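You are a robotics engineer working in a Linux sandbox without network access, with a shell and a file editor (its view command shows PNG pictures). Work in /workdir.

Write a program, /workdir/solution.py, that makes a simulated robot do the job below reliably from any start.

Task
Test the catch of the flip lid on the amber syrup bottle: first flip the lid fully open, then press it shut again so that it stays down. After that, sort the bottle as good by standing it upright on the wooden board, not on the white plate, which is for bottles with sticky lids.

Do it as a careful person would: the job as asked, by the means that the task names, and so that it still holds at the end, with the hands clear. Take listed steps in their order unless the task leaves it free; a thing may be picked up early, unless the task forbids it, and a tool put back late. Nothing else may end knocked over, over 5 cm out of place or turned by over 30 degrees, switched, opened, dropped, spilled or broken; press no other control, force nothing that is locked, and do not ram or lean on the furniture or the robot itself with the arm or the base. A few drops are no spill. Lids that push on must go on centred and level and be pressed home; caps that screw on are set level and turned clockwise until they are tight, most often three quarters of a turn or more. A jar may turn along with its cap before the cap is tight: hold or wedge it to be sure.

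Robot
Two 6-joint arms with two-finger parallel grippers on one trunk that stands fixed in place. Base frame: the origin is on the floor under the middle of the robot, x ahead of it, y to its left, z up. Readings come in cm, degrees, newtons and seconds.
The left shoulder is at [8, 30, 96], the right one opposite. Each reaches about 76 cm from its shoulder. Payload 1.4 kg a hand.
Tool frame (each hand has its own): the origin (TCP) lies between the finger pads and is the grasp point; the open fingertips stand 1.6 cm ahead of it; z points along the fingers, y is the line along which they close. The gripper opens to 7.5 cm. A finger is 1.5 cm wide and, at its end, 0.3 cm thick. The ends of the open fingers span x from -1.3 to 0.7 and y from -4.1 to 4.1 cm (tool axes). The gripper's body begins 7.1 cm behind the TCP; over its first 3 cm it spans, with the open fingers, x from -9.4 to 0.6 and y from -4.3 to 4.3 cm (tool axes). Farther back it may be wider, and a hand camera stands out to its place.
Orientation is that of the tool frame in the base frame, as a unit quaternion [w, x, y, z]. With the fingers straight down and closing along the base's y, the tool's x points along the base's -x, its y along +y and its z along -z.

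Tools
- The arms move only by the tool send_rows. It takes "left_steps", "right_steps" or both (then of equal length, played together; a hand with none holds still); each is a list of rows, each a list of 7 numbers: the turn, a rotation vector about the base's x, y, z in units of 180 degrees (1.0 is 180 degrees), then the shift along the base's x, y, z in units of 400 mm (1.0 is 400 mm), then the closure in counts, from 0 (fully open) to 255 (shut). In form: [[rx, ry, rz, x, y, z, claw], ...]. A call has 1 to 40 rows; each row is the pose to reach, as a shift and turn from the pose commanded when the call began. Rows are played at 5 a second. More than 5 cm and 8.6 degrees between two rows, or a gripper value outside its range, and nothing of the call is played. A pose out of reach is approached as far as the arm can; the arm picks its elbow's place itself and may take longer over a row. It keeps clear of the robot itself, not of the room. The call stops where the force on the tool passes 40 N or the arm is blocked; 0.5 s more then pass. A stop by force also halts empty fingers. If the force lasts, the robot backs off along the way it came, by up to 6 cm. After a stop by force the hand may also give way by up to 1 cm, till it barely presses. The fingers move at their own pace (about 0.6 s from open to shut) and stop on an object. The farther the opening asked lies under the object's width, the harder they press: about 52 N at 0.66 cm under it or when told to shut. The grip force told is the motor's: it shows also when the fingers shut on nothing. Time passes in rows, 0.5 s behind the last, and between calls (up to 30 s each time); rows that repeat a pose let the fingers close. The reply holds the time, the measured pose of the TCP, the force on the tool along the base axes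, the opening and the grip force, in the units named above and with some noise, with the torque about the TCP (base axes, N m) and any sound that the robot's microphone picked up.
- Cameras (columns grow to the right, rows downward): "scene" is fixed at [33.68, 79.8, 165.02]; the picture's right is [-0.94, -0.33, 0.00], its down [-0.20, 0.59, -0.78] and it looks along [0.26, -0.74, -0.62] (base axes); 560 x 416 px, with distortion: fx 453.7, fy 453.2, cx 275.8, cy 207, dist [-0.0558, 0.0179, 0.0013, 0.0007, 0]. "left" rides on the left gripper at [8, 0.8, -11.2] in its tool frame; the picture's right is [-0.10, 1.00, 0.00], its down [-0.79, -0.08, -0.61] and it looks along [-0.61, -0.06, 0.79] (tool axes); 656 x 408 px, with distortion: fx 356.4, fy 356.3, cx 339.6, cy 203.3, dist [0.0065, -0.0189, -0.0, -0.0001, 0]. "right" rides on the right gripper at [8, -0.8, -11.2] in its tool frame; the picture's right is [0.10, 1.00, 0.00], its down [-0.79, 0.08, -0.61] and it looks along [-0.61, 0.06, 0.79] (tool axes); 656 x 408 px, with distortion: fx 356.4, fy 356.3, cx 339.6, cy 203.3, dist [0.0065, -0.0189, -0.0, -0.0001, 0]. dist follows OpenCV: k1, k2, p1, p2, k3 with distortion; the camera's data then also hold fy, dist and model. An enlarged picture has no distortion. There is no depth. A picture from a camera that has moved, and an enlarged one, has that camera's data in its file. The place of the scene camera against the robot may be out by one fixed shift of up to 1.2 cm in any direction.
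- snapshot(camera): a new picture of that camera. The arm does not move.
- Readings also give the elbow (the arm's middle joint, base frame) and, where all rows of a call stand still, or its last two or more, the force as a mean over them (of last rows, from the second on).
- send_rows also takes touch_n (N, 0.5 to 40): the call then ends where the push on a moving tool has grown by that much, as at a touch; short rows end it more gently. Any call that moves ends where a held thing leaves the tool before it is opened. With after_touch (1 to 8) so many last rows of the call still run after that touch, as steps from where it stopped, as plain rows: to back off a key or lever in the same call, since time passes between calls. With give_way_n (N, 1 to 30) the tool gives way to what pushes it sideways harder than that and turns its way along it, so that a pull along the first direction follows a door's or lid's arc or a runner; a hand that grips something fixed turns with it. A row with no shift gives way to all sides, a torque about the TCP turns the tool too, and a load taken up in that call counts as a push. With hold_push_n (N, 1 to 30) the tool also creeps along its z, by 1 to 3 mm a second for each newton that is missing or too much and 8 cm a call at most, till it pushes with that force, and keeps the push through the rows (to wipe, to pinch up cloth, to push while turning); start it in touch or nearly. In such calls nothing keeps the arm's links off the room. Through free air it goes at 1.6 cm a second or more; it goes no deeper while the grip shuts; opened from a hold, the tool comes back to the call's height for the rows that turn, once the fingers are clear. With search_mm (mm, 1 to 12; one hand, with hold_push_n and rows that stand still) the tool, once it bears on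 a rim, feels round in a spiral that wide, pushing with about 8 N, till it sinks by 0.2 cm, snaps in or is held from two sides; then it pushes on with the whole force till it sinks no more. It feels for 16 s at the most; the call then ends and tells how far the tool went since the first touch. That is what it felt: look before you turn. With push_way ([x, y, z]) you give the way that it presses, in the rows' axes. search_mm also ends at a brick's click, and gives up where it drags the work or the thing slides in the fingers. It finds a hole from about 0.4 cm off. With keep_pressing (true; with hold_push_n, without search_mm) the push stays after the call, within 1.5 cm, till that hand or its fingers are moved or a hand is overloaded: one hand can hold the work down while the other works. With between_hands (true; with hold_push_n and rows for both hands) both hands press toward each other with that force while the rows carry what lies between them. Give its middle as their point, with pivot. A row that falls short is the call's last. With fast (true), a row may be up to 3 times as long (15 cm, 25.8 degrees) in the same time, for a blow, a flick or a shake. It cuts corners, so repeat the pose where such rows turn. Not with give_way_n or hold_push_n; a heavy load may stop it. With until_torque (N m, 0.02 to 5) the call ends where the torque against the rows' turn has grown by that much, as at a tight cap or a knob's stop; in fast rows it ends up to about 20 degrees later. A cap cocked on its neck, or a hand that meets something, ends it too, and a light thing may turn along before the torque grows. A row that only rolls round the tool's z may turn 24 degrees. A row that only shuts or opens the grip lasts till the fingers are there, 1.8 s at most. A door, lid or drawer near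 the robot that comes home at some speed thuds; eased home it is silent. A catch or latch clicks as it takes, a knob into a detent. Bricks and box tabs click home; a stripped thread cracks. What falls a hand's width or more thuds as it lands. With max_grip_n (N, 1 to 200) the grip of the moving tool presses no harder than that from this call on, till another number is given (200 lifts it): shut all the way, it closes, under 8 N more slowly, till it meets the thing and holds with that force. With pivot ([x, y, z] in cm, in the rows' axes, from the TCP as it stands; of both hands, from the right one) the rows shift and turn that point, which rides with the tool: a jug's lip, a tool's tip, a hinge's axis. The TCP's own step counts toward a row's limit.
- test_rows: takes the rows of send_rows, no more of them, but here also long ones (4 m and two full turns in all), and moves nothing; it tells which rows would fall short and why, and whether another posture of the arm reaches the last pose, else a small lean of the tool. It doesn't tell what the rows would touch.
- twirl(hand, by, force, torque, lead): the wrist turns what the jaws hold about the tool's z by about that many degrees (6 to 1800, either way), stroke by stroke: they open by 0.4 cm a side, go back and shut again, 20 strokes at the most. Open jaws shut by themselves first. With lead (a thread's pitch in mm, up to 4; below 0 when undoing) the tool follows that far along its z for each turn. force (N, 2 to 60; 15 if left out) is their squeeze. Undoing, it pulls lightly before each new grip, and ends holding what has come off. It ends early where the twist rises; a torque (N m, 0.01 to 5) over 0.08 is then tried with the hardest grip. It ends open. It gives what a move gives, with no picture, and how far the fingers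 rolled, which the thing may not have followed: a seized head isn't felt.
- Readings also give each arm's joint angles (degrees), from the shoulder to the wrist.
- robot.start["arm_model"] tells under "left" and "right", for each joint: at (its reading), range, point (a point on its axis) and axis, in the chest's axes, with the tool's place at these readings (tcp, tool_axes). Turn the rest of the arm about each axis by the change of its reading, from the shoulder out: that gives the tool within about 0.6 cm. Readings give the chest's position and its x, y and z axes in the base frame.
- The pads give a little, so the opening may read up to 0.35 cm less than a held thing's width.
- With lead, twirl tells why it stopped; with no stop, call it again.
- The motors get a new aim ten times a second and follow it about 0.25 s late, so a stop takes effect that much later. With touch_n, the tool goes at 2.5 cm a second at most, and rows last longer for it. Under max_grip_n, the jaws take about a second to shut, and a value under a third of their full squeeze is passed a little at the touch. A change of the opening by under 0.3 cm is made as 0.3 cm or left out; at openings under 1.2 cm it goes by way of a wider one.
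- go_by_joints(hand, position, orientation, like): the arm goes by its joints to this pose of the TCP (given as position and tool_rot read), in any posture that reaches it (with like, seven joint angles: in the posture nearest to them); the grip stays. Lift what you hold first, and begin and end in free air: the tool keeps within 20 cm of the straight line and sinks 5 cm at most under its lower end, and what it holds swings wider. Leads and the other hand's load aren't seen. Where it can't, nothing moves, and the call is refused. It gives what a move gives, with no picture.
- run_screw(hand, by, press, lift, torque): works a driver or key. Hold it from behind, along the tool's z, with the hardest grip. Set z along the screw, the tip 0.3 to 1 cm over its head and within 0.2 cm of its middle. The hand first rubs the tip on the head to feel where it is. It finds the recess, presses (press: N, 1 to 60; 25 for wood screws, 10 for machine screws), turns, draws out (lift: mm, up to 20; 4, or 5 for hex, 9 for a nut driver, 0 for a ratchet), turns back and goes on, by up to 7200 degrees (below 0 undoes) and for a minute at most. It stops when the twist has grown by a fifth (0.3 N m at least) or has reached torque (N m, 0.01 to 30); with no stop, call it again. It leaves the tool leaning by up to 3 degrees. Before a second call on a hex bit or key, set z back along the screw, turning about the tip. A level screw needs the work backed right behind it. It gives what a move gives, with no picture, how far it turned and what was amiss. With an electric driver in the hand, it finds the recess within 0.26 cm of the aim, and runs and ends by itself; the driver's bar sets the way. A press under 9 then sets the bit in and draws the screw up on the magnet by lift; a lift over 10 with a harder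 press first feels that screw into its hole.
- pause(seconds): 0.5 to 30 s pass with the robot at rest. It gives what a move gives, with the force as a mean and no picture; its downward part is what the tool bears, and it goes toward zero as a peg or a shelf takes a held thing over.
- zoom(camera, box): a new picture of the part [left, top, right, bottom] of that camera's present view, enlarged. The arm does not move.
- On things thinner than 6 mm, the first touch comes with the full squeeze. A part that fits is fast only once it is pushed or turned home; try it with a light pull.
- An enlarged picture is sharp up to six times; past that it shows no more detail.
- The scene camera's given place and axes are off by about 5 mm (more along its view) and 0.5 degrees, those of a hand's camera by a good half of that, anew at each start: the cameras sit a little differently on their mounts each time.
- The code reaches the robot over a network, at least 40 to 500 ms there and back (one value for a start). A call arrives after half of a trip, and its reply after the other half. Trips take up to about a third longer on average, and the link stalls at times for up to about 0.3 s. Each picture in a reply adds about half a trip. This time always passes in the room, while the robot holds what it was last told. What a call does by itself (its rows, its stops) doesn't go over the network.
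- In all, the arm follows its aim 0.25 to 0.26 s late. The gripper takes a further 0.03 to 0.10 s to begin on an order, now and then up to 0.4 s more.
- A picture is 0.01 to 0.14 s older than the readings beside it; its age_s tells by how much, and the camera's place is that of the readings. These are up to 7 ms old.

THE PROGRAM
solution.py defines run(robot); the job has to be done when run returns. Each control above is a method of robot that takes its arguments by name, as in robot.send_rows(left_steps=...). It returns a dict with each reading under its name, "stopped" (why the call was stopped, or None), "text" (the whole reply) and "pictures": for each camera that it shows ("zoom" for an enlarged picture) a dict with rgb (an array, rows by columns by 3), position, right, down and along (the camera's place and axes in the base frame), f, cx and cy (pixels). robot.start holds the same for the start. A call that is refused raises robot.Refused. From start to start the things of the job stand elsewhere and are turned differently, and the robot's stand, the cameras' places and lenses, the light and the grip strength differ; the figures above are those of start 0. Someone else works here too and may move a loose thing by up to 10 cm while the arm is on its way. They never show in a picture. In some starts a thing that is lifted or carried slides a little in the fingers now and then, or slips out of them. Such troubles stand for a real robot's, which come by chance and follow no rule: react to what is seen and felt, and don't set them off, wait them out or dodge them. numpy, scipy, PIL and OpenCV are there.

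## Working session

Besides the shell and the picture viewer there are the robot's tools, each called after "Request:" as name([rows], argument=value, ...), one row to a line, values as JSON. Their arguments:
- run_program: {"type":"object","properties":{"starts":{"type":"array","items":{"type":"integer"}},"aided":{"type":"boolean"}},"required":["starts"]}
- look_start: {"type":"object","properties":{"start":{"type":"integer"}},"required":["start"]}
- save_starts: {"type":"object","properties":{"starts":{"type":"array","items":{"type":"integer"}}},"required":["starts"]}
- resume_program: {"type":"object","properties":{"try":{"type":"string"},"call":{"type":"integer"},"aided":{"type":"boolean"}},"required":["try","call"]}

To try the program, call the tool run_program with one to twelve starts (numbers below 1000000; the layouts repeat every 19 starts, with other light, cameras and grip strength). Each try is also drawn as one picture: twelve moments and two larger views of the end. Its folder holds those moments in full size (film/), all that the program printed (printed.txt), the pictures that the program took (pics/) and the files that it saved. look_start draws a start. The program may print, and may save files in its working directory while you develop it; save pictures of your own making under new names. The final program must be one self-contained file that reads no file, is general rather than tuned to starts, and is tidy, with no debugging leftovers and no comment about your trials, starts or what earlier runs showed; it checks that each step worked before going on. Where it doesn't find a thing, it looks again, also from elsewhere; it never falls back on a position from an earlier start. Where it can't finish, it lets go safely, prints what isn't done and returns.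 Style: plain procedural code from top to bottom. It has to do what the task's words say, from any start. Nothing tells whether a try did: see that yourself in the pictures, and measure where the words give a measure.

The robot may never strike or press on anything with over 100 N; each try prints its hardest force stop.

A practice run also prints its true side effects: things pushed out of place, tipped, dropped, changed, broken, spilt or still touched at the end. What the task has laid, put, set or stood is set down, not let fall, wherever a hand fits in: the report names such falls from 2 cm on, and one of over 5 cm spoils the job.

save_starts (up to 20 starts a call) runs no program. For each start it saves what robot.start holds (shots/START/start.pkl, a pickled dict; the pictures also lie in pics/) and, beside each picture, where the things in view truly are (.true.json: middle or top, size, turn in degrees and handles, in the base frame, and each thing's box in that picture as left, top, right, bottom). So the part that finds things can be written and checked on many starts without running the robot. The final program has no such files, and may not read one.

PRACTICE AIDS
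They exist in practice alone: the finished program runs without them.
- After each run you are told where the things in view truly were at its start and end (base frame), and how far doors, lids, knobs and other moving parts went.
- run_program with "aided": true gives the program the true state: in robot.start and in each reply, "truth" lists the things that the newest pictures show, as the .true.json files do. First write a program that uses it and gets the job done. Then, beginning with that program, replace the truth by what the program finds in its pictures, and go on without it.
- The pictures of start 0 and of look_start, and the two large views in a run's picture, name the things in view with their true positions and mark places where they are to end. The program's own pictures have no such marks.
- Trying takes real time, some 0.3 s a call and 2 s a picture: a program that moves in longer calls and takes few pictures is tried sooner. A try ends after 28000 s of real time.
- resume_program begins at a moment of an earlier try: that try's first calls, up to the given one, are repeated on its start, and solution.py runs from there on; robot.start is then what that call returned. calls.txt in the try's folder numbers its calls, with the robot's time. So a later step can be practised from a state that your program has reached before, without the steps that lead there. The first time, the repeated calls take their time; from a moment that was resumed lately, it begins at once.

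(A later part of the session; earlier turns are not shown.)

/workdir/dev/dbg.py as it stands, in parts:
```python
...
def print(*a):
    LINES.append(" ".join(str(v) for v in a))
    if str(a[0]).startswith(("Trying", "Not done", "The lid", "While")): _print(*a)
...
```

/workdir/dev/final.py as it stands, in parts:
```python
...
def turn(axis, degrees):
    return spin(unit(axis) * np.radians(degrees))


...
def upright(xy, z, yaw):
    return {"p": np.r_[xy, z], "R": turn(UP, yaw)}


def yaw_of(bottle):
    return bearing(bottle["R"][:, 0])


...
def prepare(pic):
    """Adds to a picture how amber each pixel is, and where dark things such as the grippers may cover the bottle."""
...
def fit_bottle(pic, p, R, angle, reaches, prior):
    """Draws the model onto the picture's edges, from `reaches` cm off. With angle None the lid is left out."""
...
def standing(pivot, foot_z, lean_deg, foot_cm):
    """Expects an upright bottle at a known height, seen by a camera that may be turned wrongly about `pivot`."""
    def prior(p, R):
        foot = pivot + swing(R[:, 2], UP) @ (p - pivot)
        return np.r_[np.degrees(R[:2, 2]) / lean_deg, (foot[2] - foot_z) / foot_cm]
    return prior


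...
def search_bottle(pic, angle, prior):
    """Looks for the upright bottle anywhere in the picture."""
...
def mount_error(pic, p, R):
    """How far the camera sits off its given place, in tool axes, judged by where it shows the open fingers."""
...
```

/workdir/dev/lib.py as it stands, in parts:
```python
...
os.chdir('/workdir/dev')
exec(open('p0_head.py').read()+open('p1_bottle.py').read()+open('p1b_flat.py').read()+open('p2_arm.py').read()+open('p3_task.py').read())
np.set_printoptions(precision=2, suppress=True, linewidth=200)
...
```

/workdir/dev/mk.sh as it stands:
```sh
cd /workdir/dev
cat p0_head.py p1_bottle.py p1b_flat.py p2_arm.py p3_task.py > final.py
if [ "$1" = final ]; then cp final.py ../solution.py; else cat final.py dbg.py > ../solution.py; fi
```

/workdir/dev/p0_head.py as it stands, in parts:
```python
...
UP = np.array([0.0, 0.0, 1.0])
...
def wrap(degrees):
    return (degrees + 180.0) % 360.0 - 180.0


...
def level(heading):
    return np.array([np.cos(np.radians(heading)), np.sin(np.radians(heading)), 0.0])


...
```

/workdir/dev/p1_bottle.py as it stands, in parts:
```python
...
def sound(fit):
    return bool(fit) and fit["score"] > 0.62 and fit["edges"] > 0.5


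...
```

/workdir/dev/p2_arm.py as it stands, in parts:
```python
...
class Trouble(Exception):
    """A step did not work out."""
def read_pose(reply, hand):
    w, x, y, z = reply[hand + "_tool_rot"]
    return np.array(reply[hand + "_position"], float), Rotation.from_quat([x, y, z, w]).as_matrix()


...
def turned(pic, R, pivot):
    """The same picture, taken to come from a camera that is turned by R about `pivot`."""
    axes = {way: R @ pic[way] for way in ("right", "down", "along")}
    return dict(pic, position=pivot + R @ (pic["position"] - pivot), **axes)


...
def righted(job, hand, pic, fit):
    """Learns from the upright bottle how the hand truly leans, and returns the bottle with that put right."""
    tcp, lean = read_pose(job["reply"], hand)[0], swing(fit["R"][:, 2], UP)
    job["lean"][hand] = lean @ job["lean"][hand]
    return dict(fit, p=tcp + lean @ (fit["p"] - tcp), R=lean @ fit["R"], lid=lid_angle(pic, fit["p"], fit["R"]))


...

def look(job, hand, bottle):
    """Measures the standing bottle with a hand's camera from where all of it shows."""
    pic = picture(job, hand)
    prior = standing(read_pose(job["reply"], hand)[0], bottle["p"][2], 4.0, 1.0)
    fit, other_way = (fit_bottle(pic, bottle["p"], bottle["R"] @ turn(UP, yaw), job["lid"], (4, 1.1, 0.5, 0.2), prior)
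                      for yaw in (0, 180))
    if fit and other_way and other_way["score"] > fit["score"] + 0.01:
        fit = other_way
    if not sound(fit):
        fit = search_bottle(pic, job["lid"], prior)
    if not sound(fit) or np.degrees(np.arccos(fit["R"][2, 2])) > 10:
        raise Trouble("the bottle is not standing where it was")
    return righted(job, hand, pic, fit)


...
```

View /workdir/w/m.png

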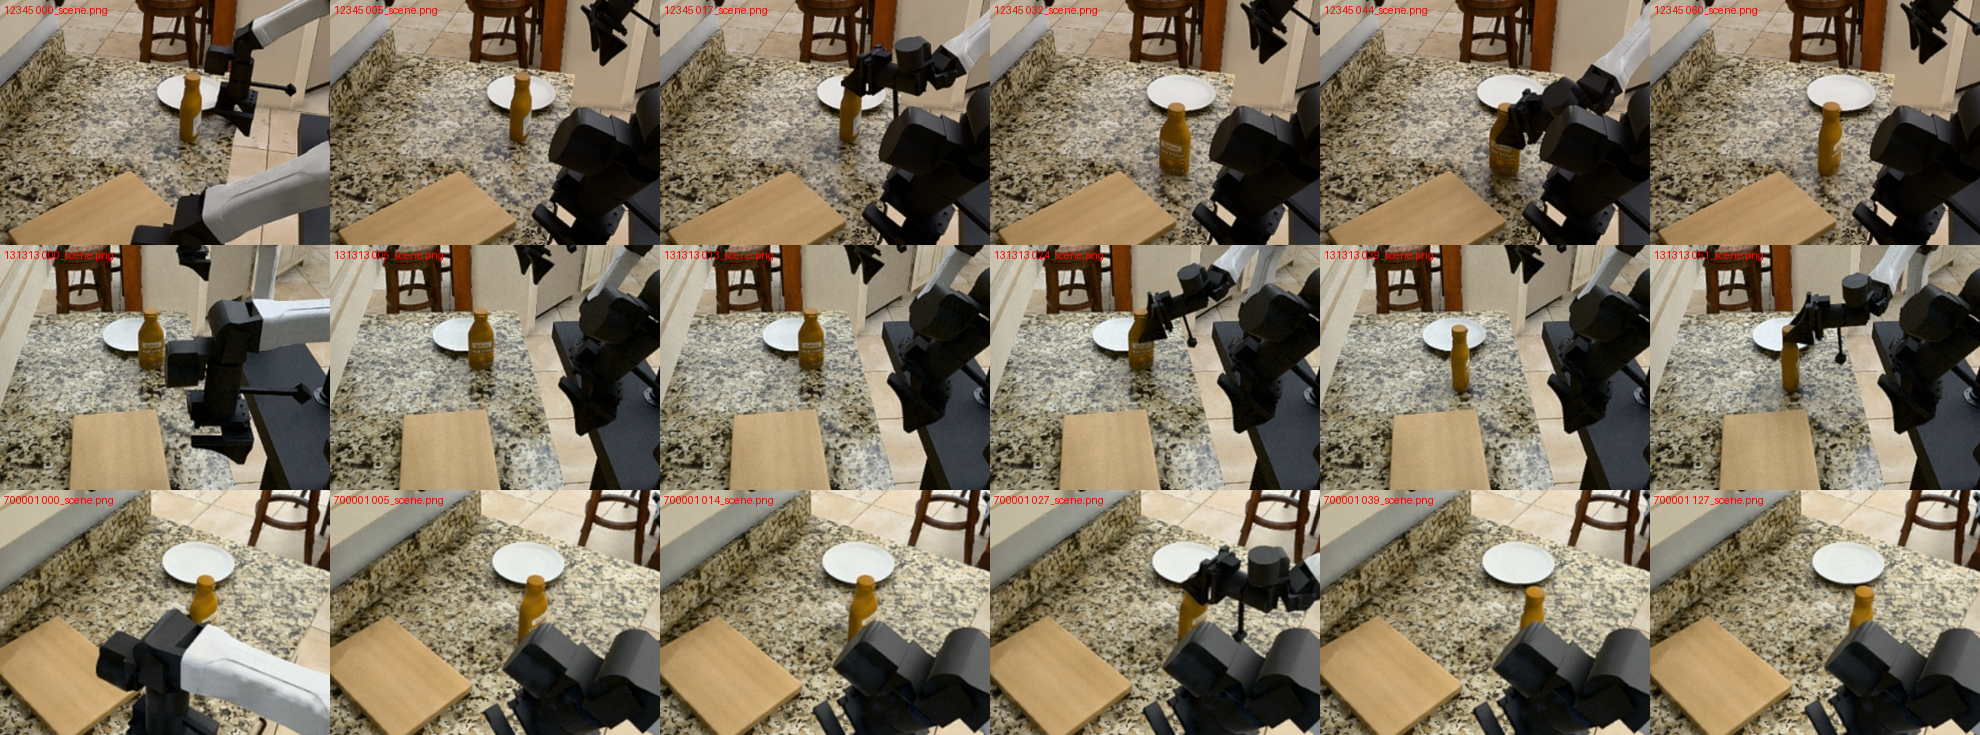

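View /workdir/runs/023_start99991/film.png

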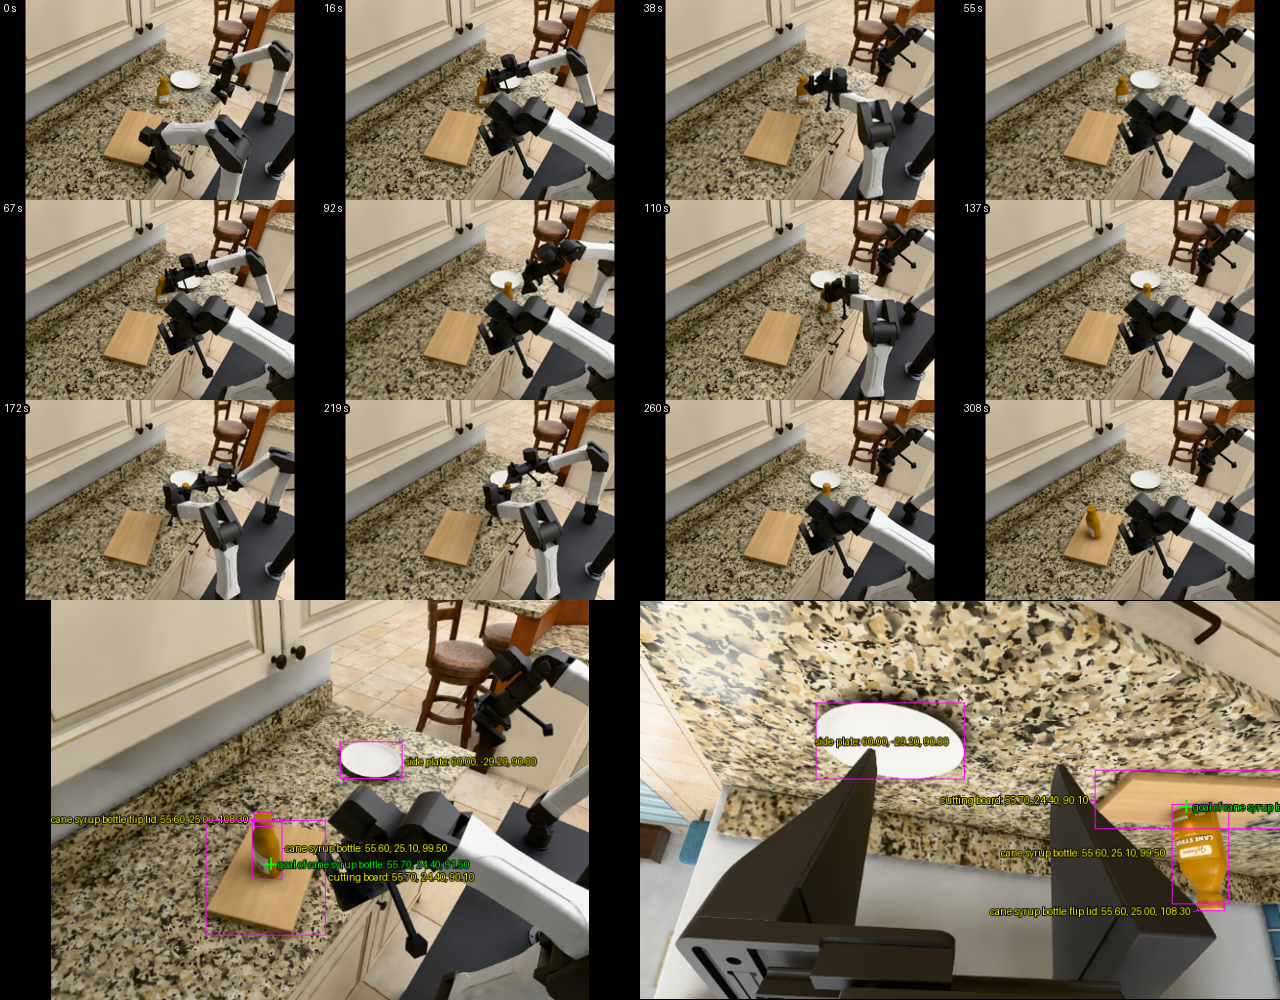

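```bash
cd /workdir/dev; cat /workdir/runs/023_start12345/pics/087_left.json; echo; cat /workdir/runs/023_start12345/pics/083_scene.json; echo; cat > g1.py <<'E'
import sys, json, numpy as np
from PIL import Image, ImageDraw
import final as F
np.set_printoptions(precision=1, suppress=True)
def load(d,n):
    j=json.load(open(f'{d}/pics/{n}.json')); pic={k:(np.array(v,float) if isinstance(v,list) else v) for k,v in j.items()}
    pic['rgb']=np.array(Image.open(f'{d}/pics/{n}.png').convert('RGB')); return pic
d=f'/workdir/runs/{sys.argv[1]}'; names=sys.argv[2:]
W,H=492,306
m=Image.new('RGB',(W*4,H*((len(names)+3)//4)))
for i,n in enumerate(names):
    pic=F.prepare(load(d,n)); eye=pic['position']; hand='scene' not in n
    prior=F.standing(eye,F.COUNTER_Z+0.5,4.0 if hand else 0.7,1.5)
    fit=F.search_bottle(pic,0.0,prior)
    if fit:
        o=F.fit_bottle(pic,fit['p'],fit['R']@F.turn(F.UP,180),0.0,(4,1.1,0.5,0.2),prior)
        print(n,fit['p'],'yaw %.0f score %.3f shown %.2f edges %.2f'%(F.yaw_of(fit),fit['score'],fit['shown'],fit['edges']),'| flipped yaw %.0f %.3f'%(F.yaw_of(o),o['score']))
    else: print(n,None)
    im=Image.fromarray(pic['rgb']).resize((W,H)); ImageDraw.Draw(im).text((4,4),n,fill=(255,0,0)); m.paste(im,(i%4*W,i//4*H))
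m.save('/workdir/w/m.png')
E
python3 g1.py 023_start131313 005_scene 006_right 009_left 013_scene 014_right 017_right
python3 g1.py 023_start700001 005_scene 006_right 007_left 010_left 014_scene 019_right
python3 g1.py 022_start108 005_scene 006_right 007_left 010_left 014_scene 019_right
python3 g1.py 023_start12345 060_scene 064_right 083_scene 084_right 087_left 090_scene 094_left 097_scene 100_left 111_right 180_scene 183_left
```

```text
{"position": [39.57, 23.27, 104.05], "right": [0.9838, 0.1583, 0.0842], "down": [-0.0712, -0.0856, 0.9938], "along": [0.1644, -0.9837, -0.0729], "f": 356.4, "cx": 339.6, "cy": 203.3, "fy": 356.3, "dist": [0.0065, -0.0189, -0.0, -0.0001, 0], "model": "radial", "age_s": 0.041}
{"position": [31.31, 77.09, 161.96], "right": [-0.974, -0.2266, 0.0], "down": [-0.1295, 0.5566, -0.8207], "along": [0.186, -0.7993, -0.5714], "f": 449.1, "cx": 275.8, "cy": 207.0, "fy": 448.5, "dist": [-0.0558, 0.0179, 0.0013, 0.0007, 0], "model": "radial", "age_s": 0.082}
005_scene [ 61.1 -66.1  89.9] yaw -57 score 0.276 shown 1.00 edges 0.25 | flipped yaw 115 0.265
006_right [ 44.  -13.7  89.5] yaw -176 score 0.924 shown 0.82 edges 0.72 | flipped yaw 2 0.598
009_left [ 43.6 -14.4  88.6] yaw -177 score 0.836 shown 1.00 edges 0.66 | flipped yaw 6 0.423
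013_scene [ 61.6 -67.8  89.3] yaw -49 score 0.291 shown 1.00 edges 0.26 | flipped yaw 112 0.269
014_right [ 44.  -13.7  89.4] yaw -176 score 0.918 shown 0.82 edges 0.71 | flipped yaw 2 0.593
017_right [ 43.7 -13.6  89.1] yaw -174 score 0.842 shown 1.00 edges 0.74 | flipped yaw 4 0.745
005_scene [49.  -7.8 89.7] yaw 85 score 0.621 shown 0.96 edges 0.60 | flipped yaw -100 0.538
006_right [67.1  0.8 69.4] yaw -141 score 0.496 shown 1.00 edges 0.40 | flipped yaw 54 0.550
007_left [51.  -9.1 89.7] yaw -101 score 0.870 shown 0.78 edges 0.68 | flipped yaw 88 0.615
010_left [49.3 -9.7 89.6] yaw -100 score 0.865 shown 1.00 edges 0.70 | flipped yaw 81 0.376
014_scene [48.9 -7.5 90. ] yaw 85 score 0.603 shown 0.94 edges 0.64 | flipped yaw -100 0.540
019_right [50.2 -9.5 89.5] yaw -102 score 0.868 shown 1.00 edges 0.70 | flipped yaw 80 0.416
005_scene [65.  -6.6 89. ] yaw 114 score -0.038 shown 0.77 edges 0.27 | flipped yaw -85 -0.015
006_right [59.  -2.1 90. ] yaw -115 score 0.826 shown 0.49 edges 0.62 | flipped yaw 66 0.813
007_left [ 75.6 -11.1  82.2] yaw 55 score 0.585 shown 0.47 edges 0.58 | flipped yaw -128 0.386
010_left [60.2 -3.6 90.1] yaw 53 score 0.903 shown 1.00 edges 0.70 | flipped yaw -128 0.377
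014_scene [48.4 45.8 90. ] yaw 36 score -0.149 shown 1.00 edges 0.20 | flipped yaw -143 -0.367
019_right [59.7 -2.5 89.9] yaw 51 score 0.885 shown 1.00 edges 0.73 | flipped yaw -119 0.810
060_scene [46.6 -7.5 88.8] yaw -99 score 0.690 shown 1.00 edges 0.63 | flipped yaw 84 0.601
064_right [63.  -8.4 85.9] yaw 95 score 0.594 shown 1.00 edges 0.30 | flipped yaw -95 0.592
083_scene [46.3 -7.5 88.3] yaw -82 score 0.691 shown 1.00 edges 0.71 | flipped yaw 102 0.663
084_right [44.5 -5.  87.4] yaw -78 score 0.898 shown 0.92 edges 0.73 | flipped yaw 102 0.630
087_left [46.7 -7.9 89.5] yaw -84 score 0.876 shown 1.00 edges 0.69 | flipped yaw 103 0.816
090_scene [46.3 -7.5 88.3] yaw -82 score 0.690 shown 1.00 edges 0.71 | flipped yaw 101 0.659
094_left [46.7 -8.1 89.5] yaw -84 score 0.888 shown 1.00 edges 0.70 | flipped yaw 104 0.795
097_scene [46.3 -7.4 88.3] yaw -82 score 0.692 shown 1.00 edges 0.71 | flipped yaw 102 0.661
100_left [46.6 -8.1 89.4] yaw -84 score 0.884 shown 1.00 edges 0.69 | flipped yaw 101 0.796
111_right [46.7 -6.7 87.8] yaw -80 score 0.906 shown 0.91 edges 0.69 | flipped yaw 99 0.436
180_scene [46.3 -7.4 88.3] yaw -82 score 0.687 shown 1.00 edges 0.70 | flipped yaw 100 0.645
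183_left [46.8 -8.  89.4] yaw -84 score 0.883 shown 1.00 edges 0.71 | flipped yaw 103 0.818
```

View /workdir/w/m.png

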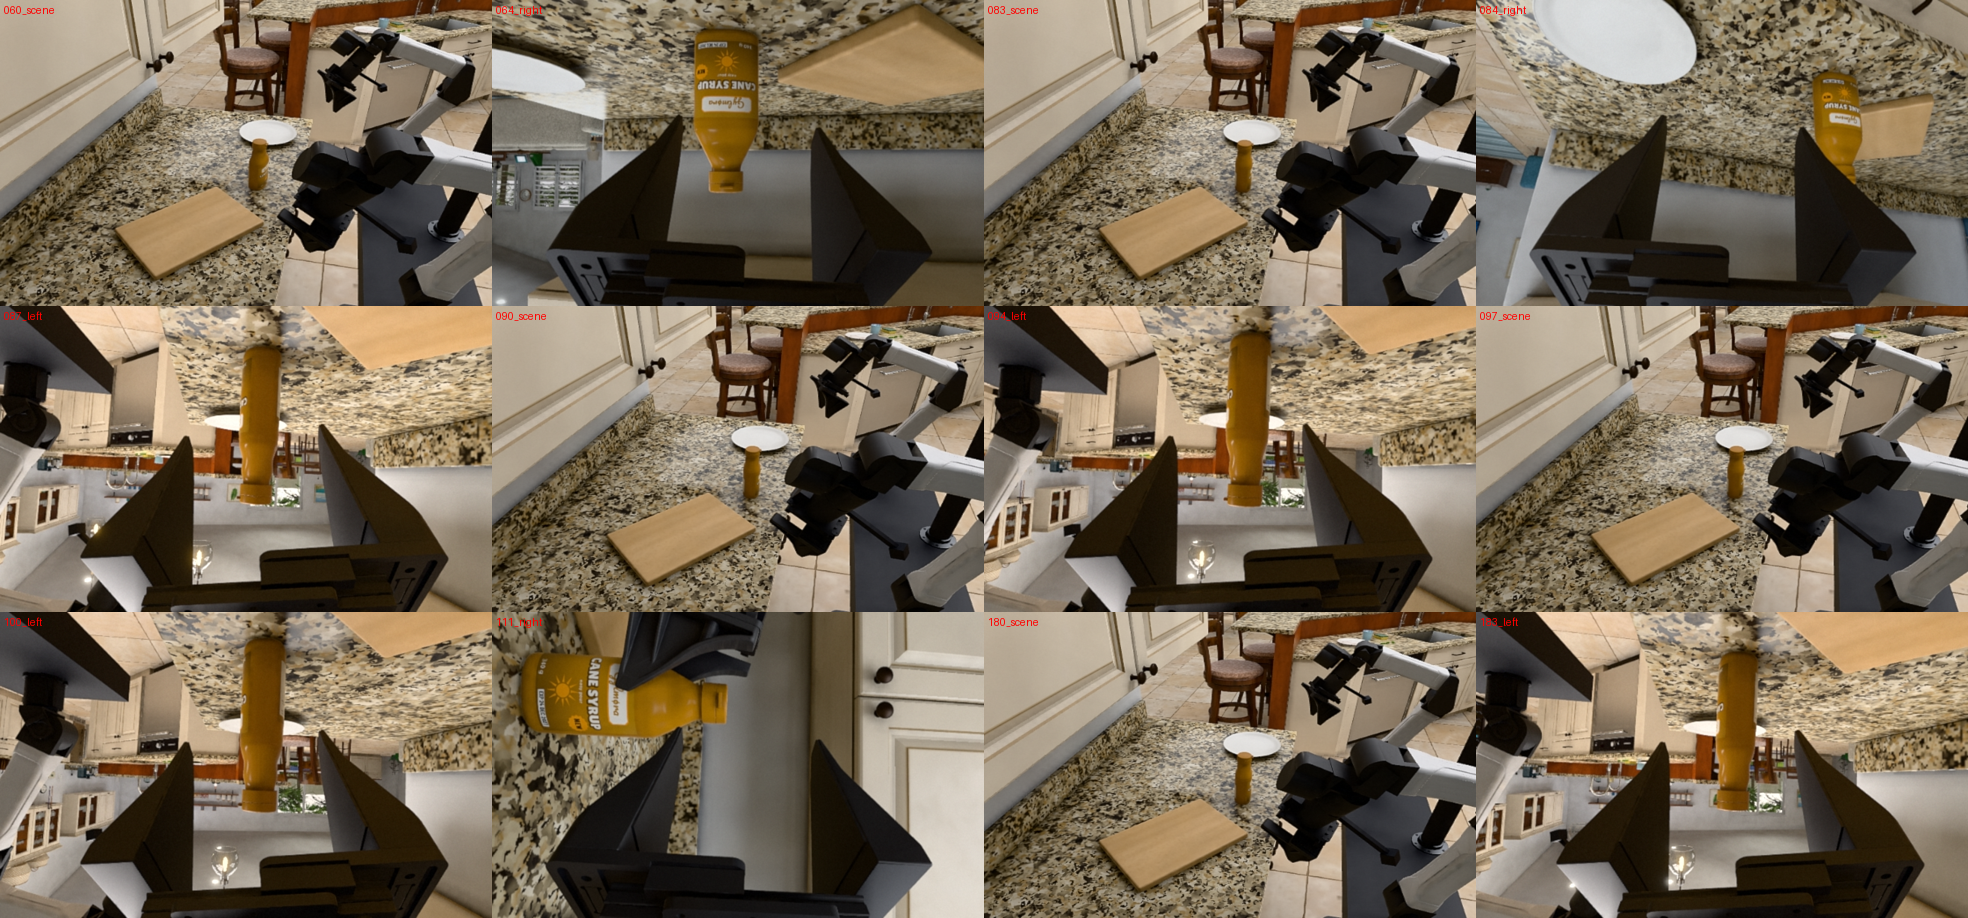

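```bash
cd /workdir/dev; cp ../solution.py final_023.py; md5sum final_023.py; bash mk.sh
```

```text
9839ab02e22a822fa35165dd0ef5887e  final_023.py
```

Request:
run_program(starts=[12345,131313], aided=true)

```text
start 12345: the program ran to its end; ended at 315 s after 172 calls; force stops 0; side effects: none; picture: runs/024_start12345/film.png
truly, at the start (base frame, cm): cane syrup bottle flip lid middle [45.4, -20.5, 106.1], turned to -0.0 degrees (shut 0.0, open 150.0); cane syrup bottle middle [45.4, -20.5, 97.3], turned 79.0 degrees; cutting board middle [57.5, 16.5, 90.1], turned -128.0 degrees; side plate middle [48.3, -39.0, 90.0], turned 0.0 degrees; dish cabinet drawer middle [54.2, -2.5, 76.2], slid to 0.0 (shut 0.0, open 39.0)
truly, at the end (base frame, cm): cane syrup bottle flip lid middle [60.0, 16.6, 108.3], turned to -0.0 degrees (shut 0.0, open 150.0); cane syrup bottle middle [60.0, 16.6, 99.5], turned -14.0 degrees; cutting board middle [57.5, 16.5, 90.1], turned -128.0 degrees; side plate middle [48.3, -39.0, 90.0], turned 0.0 degrees
truly, parts that move: cane syrup bottle flip lid turns from 0 (shut) to 150 (open) degrees: -0 at the start, -0 to 150 on the way, -0 at the end; dish cabinet drawer slides from 0 (shut) to 390 (open) mm: 0 at the start, 0 to 0 on the way, 0 at the end
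The lid was flipped open and pressed shut, and the bottle stands on the board.

start 131313: the program ran to its end; ended at 306 s after 164 calls; force stops 0; side effects: none; picture: runs/024_start131313/film.png
truly, at the start (base frame, cm): cane syrup bottle flip lid middle [43.7, -14.4, 106.1], turned to -0.0 degrees (shut 0.0, open 150.0); cane syrup bottle middle [43.7, -14.4, 97.3], turned -177.0 degrees; cutting board middle [52.9, 22.0, 90.1], turned 93.0 degrees; side plate middle [48.1, -29.0, 90.0], turned 0.0 degrees; dish cabinet drawer middle [49.2, 7.5, 76.2], slid to 0.0 (shut 0.0, open 39.0)
truly, at the end (base frame, cm): cane syrup bottle flip lid middle [52.9, 21.4, 108.3], turned to -0.0 degrees (shut 0.0, open 150.0); cane syrup bottle middle [52.9, 21.4, 99.5], turned -12.0 degrees; cutting board middle [52.9, 22.0, 90.1], turned 93.0 degrees; side plate middle [48.1, -29.0, 90.0], turned 0.0 degrees
truly, parts that move: cane syrup bottle flip lid turns from 0 (shut) to 150 (open) degrees: -0 at the start, -0 to 150 on the way, -0 at the end; dish cabinet drawer slides from 0 (shut) to 390 (open) mm: 0 at the start, 0 to 0 on the way, 0 at the end
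Trying again: the bottle stands elsewhere now
The lid was flipped open and pressed shut, and the bottle stands on the board.
```

```bash
cd /workdir/dev; cp final_023.py ../solution.py; for s in 12345 131313; do echo == $s; grep -n "< survey\|< plan_shift\|< look \|Trying\|> pop_lid" /workdir/runs/024_start$s/dbg.txt | cut -c1-260; done
```

```text
== 12345
8:< survey [ 45.77 -19.45  89.  ] yaw 83 up [0. 0.]  board [58.5 16.5] 52 True plate [ 49.5 -40. ] 0 True edge 28.5
10:< plan_shift right {'heading': 256, 'pitch': 6, 'height': 15.8, 'short': 0.0, 'width': 3.7} [46.5 -6.5 89. ] yaw 171 up [0. 0.]  
15: < look [ 46.52 -20.74  88.64] yaw 77 up [0. 0.] score 0.88 shown 1.00 edges 0.67 lid 0.00 lean [ 2.49 -3.49  0.  ]
46:< survey [44.29 -5.7  89.  ] yaw 165 up [0. 0.]  board [58.5 16.5] 52 True plate [ 49.5 -40.5] 0 True edge 28.5
48:< plan_shift right {'heading': 180, 'pitch': 18, 'height': 9.7, 'short': 0.5, 'width': 4.5} [46.5 -6.5 89. ] yaw -99 up [0. 0.]  
53: < look [45.63 -7.1  89.23] yaw 167 up [0. 0.] score 0.82 shown 1.00 edges 0.72 lid 0.00 lean [ 2.24 -4.1   0.  ]
86:< survey [45.19 -5.44 89.  ] yaw -97 up [0. 0.]  board [58.5 16.5] 52 True plate [ 49.5 -40.5] 0 True edge 28.5
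88:< plan_shift right {'heading': 90, 'pitch': 6, 'height': 15.8, 'short': 0.0, 'width': 3.7} [46.5 -6.5 89. ] yaw -79 up [0. 0.]  
93: < look [46.29 -7.14 88.62] yaw -94 up [0. 0.] score 0.89 shown 1.00 edges 0.74 lid 0.00 lean [ 2.82 -2.27  0.  ]
119:< survey [45.  -4.7 89. ] yaw -79 up [0. 0.]  board [58.5 16.5] 52 True plate [ 49.5 -40.5] 0 True edge 28.5
124: < look [44.94 -7.56 89.3 ] yaw -85 up [-0. -0.] score 0.87 shown 1.00 edges 0.71 lid 0.00 lean [-1.94  7.64  0.  ]
149:> pop_lid t=147.7
223:< survey [45.13 -4.58 89.  ] yaw -79 up [0. 0.]  board [58.5 16.5] 52 True plate [ 49.5 -40.5] 0 True edge 28.5
228: < look [44.91 -7.46 89.14] yaw -85 up [-0. -0.] score 0.87 shown 1.00 edges 0.69 lid 0.00 lean [-1.62  7.78  0.  ]
269:< look [59.98 16.19 92.87] yaw -14 up [ 0. -0.] score 0.82 shown 1.00 edges 0.74 lid 0.00 lean [-4.03  5.22 -0.2 ]
== 131313
8:< survey [ 43.93 -13.95  89.  ] yaw -176 up [0. 0.]  board [54. 21.] 92 True plate [ 50.  -28.5] 0 True edge 27.0
10:< plan_shift left {'heading': 76, 'pitch': 6, 'height': 15.8, 'short': 0.0, 'width': 3.7} [47. -6. 89.] yaw -78 up [0. 0.]  
15: < look [ 44.15 -14.64  88.63] yaw -177 up [ 0. -0.] score 0.83 shown 1.00 edges 0.67 lid 0.00 lean [-0.59 -2.38  0.  ]
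16:Trying again: the bottle stands elsewhere now
23:< survey [ 43.99 -13.96  89.  ] yaw -176 up [0. 0.]  board [54. 21.] 92 True plate [ 50.  -28.5] 0 True edge 27.0
25:< plan_shift right {'heading': 180, 'pitch': 18, 'height': 9.7, 'short': 0.5, 'width': 4.5} [47. -6. 89.] yaw -98 up [0. 0.]  
30: < look [ 44.12 -13.76  89.29] yaw -174 up [ 0. -0.] score 0.85 shown 1.00 edges 0.73 lid 0.00 lean [-0.44 -1.58  0.  ]
61:< survey [49.89 -5.9  89.  ] yaw -97 up [0. 0.]  board [54. 21.] 92 True plate [ 48.5 -31.5] 0 True edge 27.0
63:< plan_shift right {'heading': 90, 'pitch': 6, 'height': 15.8, 'short': 0.0, 'width': 3.7} [47. -6. 89.] yaw -78 up [0. 0.]  
68: < look [47.14 -5.32 88.88] yaw -96 up [ 0. -0.] score 0.92 shown 1.00 edges 0.75 lid 0.00 lean [-0.64 -0.47  0.  ]
95:< survey [49.85 -6.35 89.  ] yaw -78 up [0. 0.]  board [54. 21.] 92 True plate [ 48.5 -31.5] 0 True edge 27.0
100: < look [47.32 -6.25 88.72] yaw -78 up [ 0. -0.] score 0.85 shown 0.99 edges 0.71 lid 0.00 lean [-0.43 -2.28  0.  ]
126:> pop_lid t=131.0
203:< survey [49.95 -5.96 89.  ] yaw -78 up [0. 0.]  board [54. 21.] 92 True plate [ 48.5 -31.5] 0 True edge 27.0
208: < look [47.61 -6.31 88.89] yaw -77 up [ 0. -0.] score 0.85 shown 0.99 edges 0.69 lid 0.00 lean [-1.05 -2.28  0.  ]
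253:< look [53.77 21.9  91.68] yaw -8 up [0. 0.] score 0.85 shown 1.00 edges 0.74 lid 0.00 lean [ 0.36 -3.56 -0.04]
```

```bash
cd /workdir/dev; cat > g2.py <<'E'
import sys, json, numpy as np
from PIL import Image
import final as F
np.set_printoptions(precision=1, suppress=True)
def load(d,n):
    j=json.load(open(f'{d}/pics/{n}.json')); pic={k:(np.array(v,float) if isinstance(v,list) else v) for k,v in j.items()}
    pic['rgb']=np.array(Image.open(f'{d}/pics/{n}.png').convert('RGB')); return pic
def tool(pic):
    C=np.array([[-0.10,1,0],[-0.79,-0.08,-0.61],[-0.61,-0.06,0.79]]); u,_,v=np.linalg.svd(C); C=u@v
    R=np.array([pic['right'],pic['down'],pic['along']]).T@C
    return pic['position']-R@[8,0.8,-11.2],R
d='/workdir/runs/023_start12345'
p0=load(d,'000_left'); m=F.mount_error(p0,*tool(p0)); print('mount',m)
rng=np.random.default_rng(0)
for n in ('087_left','094_left','100_left'):
    pic=F.prepare(load(d,n)); tcp,R=tool(pic); pic['position']=pic['position']+R@m
    prior=F.standing(tcp,89,4.0,1.0)
    for k in range(8):
        b=F.upright(np.array([45,-4.7])+rng.normal(0,0.4,2),89,-79+rng.normal(0,1))
        fs=[F.fit_bottle(pic,b['p'],b['R']@F.turn(F.UP,y),0.0,(4,1.1,0.5,0.2),prior) for y in (0,180)]
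        print(n,' | '.join('%s yaw %.0f lean %.1f s %.3f e %.2f'%(f['p'],F.yaw_of(f),np.degrees(np.arccos(f['R'][2,2])),f['score'],f['edges']) for f in fs))
E
python3 g2.py
python3 - <<'E'
import glob,re,numpy as np
L=[]
for f in glob.glob('/workdir/runs/0[12][0-9]_start*/dbg.txt'):
    if int(f.split('/')[3][:3])<16: continue
    v=[np.hypot(*np.array(m.split(),float)[:2]) for m in re.findall(r'< look .*lean \[([^\]]*)\]',open(f).read())]
    if v: L.append((round(max(v),1),f.split('/')[3]))
L.sort(); print(len(L),L[-12:],np.median([l[0] for l in L]))
E
```

```text
mount [ 0.6  0.1 -0.4]
087_left [46.7 -7.3 89.3] yaw -83 lean 7.8 s 0.880 e 0.70 | [46.6 -7.6 89.3] yaw 104 lean 7.2 s 0.816 e 0.58
087_left [46.7 -7.2 89.3] yaw -83 lean 7.8 s 0.880 e 0.70 | [46.5 -6.7 89.2] yaw 105 lean 7.3 s 0.798 e 0.59
087_left [46.7 -7.3 89.3] yaw -83 lean 7.8 s 0.881 e 0.70 | [46.6 -7.6 89.3] yaw 104 lean 7.2 s 0.813 e 0.58
087_left [46.7 -7.1 89.2] yaw -83 lean 7.8 s 0.876 e 0.70 | [46.6 -7.6 89.3] yaw 104 lean 7.2 s 0.816 e 0.58
087_left [46.7 -7.3 89.3] yaw -83 lean 7.8 s 0.881 e 0.70 | [46.7 -7.  89.2] yaw 97 lean 7.7 s 0.799 e 0.60
087_left [46.7 -7.2 89.3] yaw -83 lean 7.8 s 0.880 e 0.70 | [46.6 -7.5 89.3] yaw 104 lean 7.2 s 0.813 e 0.58
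087_left [46.5 -3.3 91.5] yaw -63 lean 9.3 s 0.479 e 0.41 | [46.6 -7.6 89.3] yaw 104 lean 7.1 s 0.820 e 0.58
087_left [46.7 -7.3 89.3] yaw -83 lean 7.8 s 0.880 e 0.70 | [46.6 -7.6 89.3] yaw 104 lean 7.1 s 0.819 e 0.58
094_left [46.7 -7.4 89.3] yaw -84 lean 7.6 s 0.887 e 0.70 | [46.9 -7.4 89.4] yaw 103 lean 8.4 s 0.803 e 0.58
094_left [46.7 -7.3 89.4] yaw -83 lean 7.7 s 0.880 e 0.63 | [46.7 -6.9 89.3] yaw 107 lean 7.9 s 0.769 e 0.61
094_left [46.7 -7.3 89.4] yaw -84 lean 7.8 s 0.878 e 0.60 | [46.9 -7.5 89.4] yaw 102 lean 8.2 s 0.808 e 0.59
094_left [46.7 -7.3 89.4] yaw -84 lean 7.8 s 0.882 e 0.64 | [46.7 -6.9 89.3] yaw 104 lean 7.7 s 0.793 e 0.60
094_left [46.7 -7.2 89.5] yaw -84 lean 7.9 s 0.865 e 0.55 | [46.9 -7.5 89.4] yaw 102 lean 8.2 s 0.810 e 0.59
094_left [46.7 -7.4 89.4] yaw -84 lean 7.6 s 0.889 e 0.71 | [46.9 -7.5 89.4] yaw 106 lean 8.4 s 0.795 e 0.62
094_left [46.7 -7.1 89.3] yaw -84 lean 7.7 s 0.877 e 0.70 | [46.9 -7.5 89.4] yaw 103 lean 8.2 s 0.807 e 0.59
094_left [46.8 -4.3 91.3] yaw -67 lean 9.7 s 0.497 e 0.39 | [46.9 -7.5 89.4] yaw 104 lean 8.2 s 0.811 e 0.61
100_left [46.6 -7.4 89.2] yaw -84 lean 7.5 s 0.880 e 0.70 | [46.7 -7.4 89.2] yaw 101 lean 7.9 s 0.801 e 0.59
100_left [46.6 -7.4 89.2] yaw -84 lean 7.5 s 0.881 e 0.70 | [46.7 -7.4 89.2] yaw 97 lean 7.7 s 0.800 e 0.57
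100_left [46.6 -7.4 89.2] yaw -84 lean 7.5 s 0.879 e 0.70 | [46.7 -7.4 89.2] yaw 101 lean 7.9 s 0.802 e 0.59
100_left [46.6 -7.4 89.2] yaw -84 lean 7.5 s 0.880 e 0.70 | [46.7 -7.4 89.2] yaw 98 lean 7.8 s 0.799 e 0.57
100_left [46.6 -7.4 89.2] yaw -84 lean 7.5 s 0.881 e 0.70 | [46.7 -7.4 89.2] yaw 98 lean 7.7 s 0.801 e 0.58
100_left [46.6 -7.4 89.2] yaw -83 lean 7.5 s 0.874 e 0.70 | [46.7 -7.4 89.2] yaw 99 lean 7.9 s 0.803 e 0.57
100_left [46.6 -7.4 89.2] yaw -84 lean 7.5 s 0.882 e 0.70 | [46.7 -7.5 89.2] yaw 103 lean 7.9 s 0.791 e 0.58
100_left [46.6 -7.4 89.2] yaw -84 lean 7.5 s 0.880 e 0.70 | [46.7 -7.4 89.2] yaw 101 lean 7.9 s 0.799 e 0.59
62 [(np.float64(5.5), '020_start76'), (np.float64(6.3), '019_start58'), (np.float64(6.4), '016_start49'), (np.float64(6.4), '018_start57'), (np.float64(6.4), '021_start77'), (np.float64(6.5), '018_start58'), (np.float64(6.7), '019_start57'), (np.float64(7.1), '019_start53'), (np.float64(7.9), '024_start12345'), (np.float64(8.3), '016_start14'), (np.float64(8.3), '020_start71'), (np.float64(8.5), '016_start52')] 4.25
```

```bash
cd /workdir/dev; python3 - <<'E'
def rep(fn, pairs):
    s=open(fn).read()
    for a,b in pairs:
        assert s.count(a)==1,(fn,a,s.count(a))
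        s=s.replace(a,b)
    open(fn,'w').write(s)
rep('p2_arm.py',[
('''def look(job, hand, bottle):
''','''def better(fit, other):
    return other if not fit or (other and other["score"] > fit["score"] + 0.01) else fit


def look(job, hand, bottle):
'''),
('''    fit, other_way = (fit_bottle(pic, bottle["p"], bottle["R"] @ turn(UP, yaw), job["lid"], (4, 1.1, 0.5, 0.2), prior)
                      for yaw in (0, 180))
    if fit and other_way and other_way["score"] > fit["score"] + 0.01:
        fit = other_way
    if not sound(fit):
        fit = search_bottle(pic, job["lid"], prior)
    if not sound(fit) or np.degrees(np.arccos(fit["R"][2, 2])) > 10:
        raise Trouble("the bottle is not standing where it was")
    return righted(job, hand, pic, fit)
''','''
    def fitted(guess, yaw, reach):
        return fit_bottle(pic, guess["p"], guess["R"] @ turn(UP, yaw), job["lid"], (reach, 1.1, 0.5, 0.2), prior)

    fit = better(fitted(bottle, 0, 4), fitted(bottle, 180, 4))
    if not sound(fit):
        fit = search_bottle(pic, job["lid"], prior)
    if fit:
        fit = better(better(fit, fitted(fit, 0, 0.8)), fitted(fit, 180, 0.8))
    if not sound(fit) or np.degrees(np.arccos(fit["R"][2, 2])) > 13:
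        raise Trouble("the bottle is not standing where it was")
    return righted(job, hand, pic, fit)
''')])
E
cat p0_head.py p1_bottle.py p1b_flat.py p2_arm.py p3_task.py > final.py
cat > g3.py <<'E'
import sys, glob, pickle, numpy as np
from multiprocessing import Pool
import cv2; cv2.setNumThreads(1)
import final as N, final_023 as O
def one(f):
    rng=np.random.default_rng(len(f)+sum(map(ord,f))); out=[]
    for i,e in enumerate(pickle.load(open(f,'rb'))):
        if e['who']!='look': continue
        hand=e['camera']; tcp=N.read_pose(e['reply'],hand)[0]; g={'p':e['guess'][0],'R':e['guess'][1]}
        def run(M,pic,g):
            job={'reply':e['reply'],'lid':e['lid'],'lean':{hand:np.eye(3)}}
            M.picture=lambda job,c: pic
            try: return M.look(job,hand,g),job['lean'][hand]
            except M.Trouble: return None,None
        pic=N.prepare(e['pic']); ref,lean=run(O,pic,g)
        if ref is None: out.append((f,i,'noref')); continue
        flat=N.turned(pic,lean,tcp)
        for deg in (4,8,11):
            p2=N.turned(flat,N.turn(N.level(rng.uniform(0,360)),deg),tcp)
            g2=N.upright(ref['p'][:2]+rng.normal(0,1.5,2),g['p'][2],N.yaw_of(ref)+rng.normal(0,4)+180*(rng.random()<0.15))
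            r=[]
            for M in (O,N):
                s,_=run(M,p2,g2)
                r.append('none' if s is None else 'flip' if abs(N.wrap(N.yaw_of(s)-N.yaw_of(ref)))>90 else 'off' if np.linalg.norm(s['p']-ref['p'])>1.2 or abs(N.wrap(N.yaw_of(s)-N.yaw_of(ref)))>8 else 'ok')
            out.append((f,i,deg,*r))
    return out
if __name__=='__main__':
    fs=sorted(glob.glob('/workdir/runs/02[014]_start*/log.pkl'))
    res=sum(Pool(4).map(one,fs,1),[])
    from collections import Counter
    print('noref',[r for r in res if len(r)==3])
    for deg in (4,8,11):
        print(deg,'old',dict(Counter(r[3] for r in res if len(r)>3 and r[2]==deg)),'new',dict(Counter(r[4] for r in res if len(r)>3 and r[2]==deg)))
    print([(r[0].split('/')[3],)+r[1:] for r in res if len(r)>3 and r[4]!='ok'])
E
nproc; time OMP_NUM_THREADS=1 timeout 560 python3 g3.py
```

```text
2
noref []
4 old {'ok': 141, 'flip': 1, 'off': 1} new {'ok': 141, 'flip': 1, 'off': 1}
8 old {'ok': 139, 'flip': 1, 'off': 3} new {'ok': 139, 'flip': 1, 'off': 3}
11 old {'ok': 72, 'none': 67, 'off': 4} new {'ok': 137, 'off': 5, 'flip': 1}
[('020_start68', 6, 11, 'off', 'off'), ('020_start71', 17, 4, 'flip', 'flip'), ('020_start71', 17, 8, 'flip', 'flip'), ('020_start71', 17, 11, 'none', 'flip'), ('020_start75', 14, 11, 'off', 'off'), ('021_start77', 16, 8, 'off', 'off'), ('021_start78', 2, 4, 'off', 'off'), ('021_start78', 2, 8, 'off', 'off'), ('021_start78', 2, 11, 'none', 'off'), ('021_start82', 20, 11, 'off', 'off'), ('021_start83', 37, 8, 'off', 'off'), ('021_start86', 5, 11, 'off', 'off')]
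real	2m1.939s
user	3m58.825s
sys	0m0.729s
```

```bash
cd /workdir/dev; for a in "020_start71 17" "021_start78 2" "021_start77 16" "021_start83 37"; do set -- $a; echo == $a; grep -n -B3 -A2 "picture $2 " /workdir/runs/$1/dbg.txt | cut -c1-230; done
python3 - <<'E'
import pickle,numpy as np
import final as N
from PIL import Image
np.set_printoptions(precision=1,suppress=True)
m=Image.new('RGB',(656*2,408))
for k,(r,i) in enumerate((('020_start71',17),('021_start78',2))):
    e=pickle.load(open(f'/workdir/runs/{r}/log.pkl','rb'))[i]; hand=e['camera']; pic=N.prepare(e['pic'])
    m.paste(Image.fromarray(pic['rgb']),(656*k,0))
    prior=N.standing(N.read_pose(e['reply'],hand)[0],e['guess'][0][2],4.0,1.0)
    for y in (0,180):
        f={'p':e['guess'][0],'R':e['guess'][1]@N.turn(N.UP,y)}
        for reach in (4,0.8,0.8):
            f=N.fit_bottle(pic,f['p'],f['R'],e['lid'],(reach,1.1,0.5,0.2),prior); print(r,y,f['p'],'%.0f %.3f %.2f'%(N.yaw_of(f),f['score'],f['edges']))
m.save('/workdir/w/m.png')
E
```

```text
== 020_start71 17
123-> take t=136.8
124- . l [ 42.63  10.1  102.62] lag [-0.23  0.12 -0.62] F [-1.5, -0.2, 0.6] g 7.5 lid -0.0 b ([45.7, -5.8, 97.3], -82.0, 0) 
125- > look t=144.5
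126:  picture 17 left
127- < look [45.5  -6.84 89.53] yaw -84 up [-0. -0.] score 0.85 shown 1.00 edges 0.68 lid 0.00 lean [-3.06  7.52  0.  ]
128- . l [45.01  0.76 99.59] lag [-0.33 -0.15 -0.56] F [4.4, -0.8, 1.5] g 7.5 lid -0.0 b ([45.7, -5.8, 97.3], -82.0, 0) 
== 021_start78 2
11-> take t=5.4
12- . l [ 47.23  -0.06 102.41] lag [ 0.09  0.03 -0.41] F [-11.2, 4.0, -6.1] g 7.49 lid -0.0 b ([48.8, -16.1, 97.3], -90.0, 0) 
13- > look t=12.1
14:  picture 2 left
15- < look [ 48.43 -14.86  89.12] yaw -88 up [ 0. -0.] score 0.80 shown 0.99 edges 0.60 lid 0.00 lean [-0.12 -0.06  0.  ]
16- . l [48.48 -7.28 99.14] lag [-0.32 -0.09 -0.02] F [4.9, -1.1, 0.8] g 7.49 lid -0.0 b ([48.8, -16.1, 97.3], -90.0, 0) 
== 021_start77 16
121-> take t=116.3
122- . l [ 41.44   8.49 102.53] lag [ 0.06  0.15 -0.53] F [-0.7, -1.1, 1.7] g 7.5 lid -0.0 b ([44.3, -7.0, 97.3], -81.0, 0) 
123- > look t=123.1
124:  picture 16 left
125- < look [44.7  -7.7  89.64] yaw -80 up [0. 0.] score 0.84 shown 1.00 edges 0.66 lid 0.00 lean [ 1.29 -0.23  0.  ]
126- . l [43.86 -0.2  99.89] lag [-0.49 -0.12 -0.75] F [3.2, -0.2, 2.5] g 7.5 lid -0.0 b ([44.3, -7.0, 97.3], -81.0, 0) 
== 021_start83 37
222-> take t=190.0
223- . r [ 32.63  -1.71 101.95] lag [-0.02  0.1   0.05] F [0.1, -1.1, -0.5] g 7.51 lid -0.0 b ([45.1, -4.6, 97.3], 165.0, 0) 
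224- > look t=198.5
225:  picture 37 right
226- < look [45.88 -4.48 89.69] yaw 167 up [-0. -0.] score 0.87 shown 1.00 edges 0.73 lid 0.00 lean [-0.29  0.11  0.  ]
227- . r [38.47 -2.42 99.25] lag [ 0.09 -0.43  0.44] F [1.7, 5.9, 0.5] g 7.51 lid -0.0 b ([45.1, -4.6, 97.3], 165.0, 0) 
020_start71 0 [47.1 -3.2 91.1] -65 0.490 0.41
020_start71 0 [47.1 -3.2 91.1] -65 0.497 0.41
020_start71 0 [47.1 -3.2 91.1] -65 0.496 0.41
020_start71 180 [47.3 -6.3 89.1] 101 0.789 0.56
020_start71 180 [47.3 -7.1 89.2] 106 0.803 0.54
020_start71 180 [47.4 -6.4 89.1] 104 0.786 0.53
021_start78 0 [ 48.4 -14.8  89.1] -88 0.800 0.60
021_start78 0 [ 48.4 -14.9  89.1] -87 0.797 0.59
021_start78 0 [ 48.4 -14.9  89.1] -88 0.795 0.59
021_start78 180 [ 48.  -16.2  89.3] 83 0.750 0.52
021_start78 180 [ 48.3 -16.3  89.2] 92 0.795 0.60
021_start78 180 [ 48.1 -16.4  89.3] 97 0.812 0.58
```

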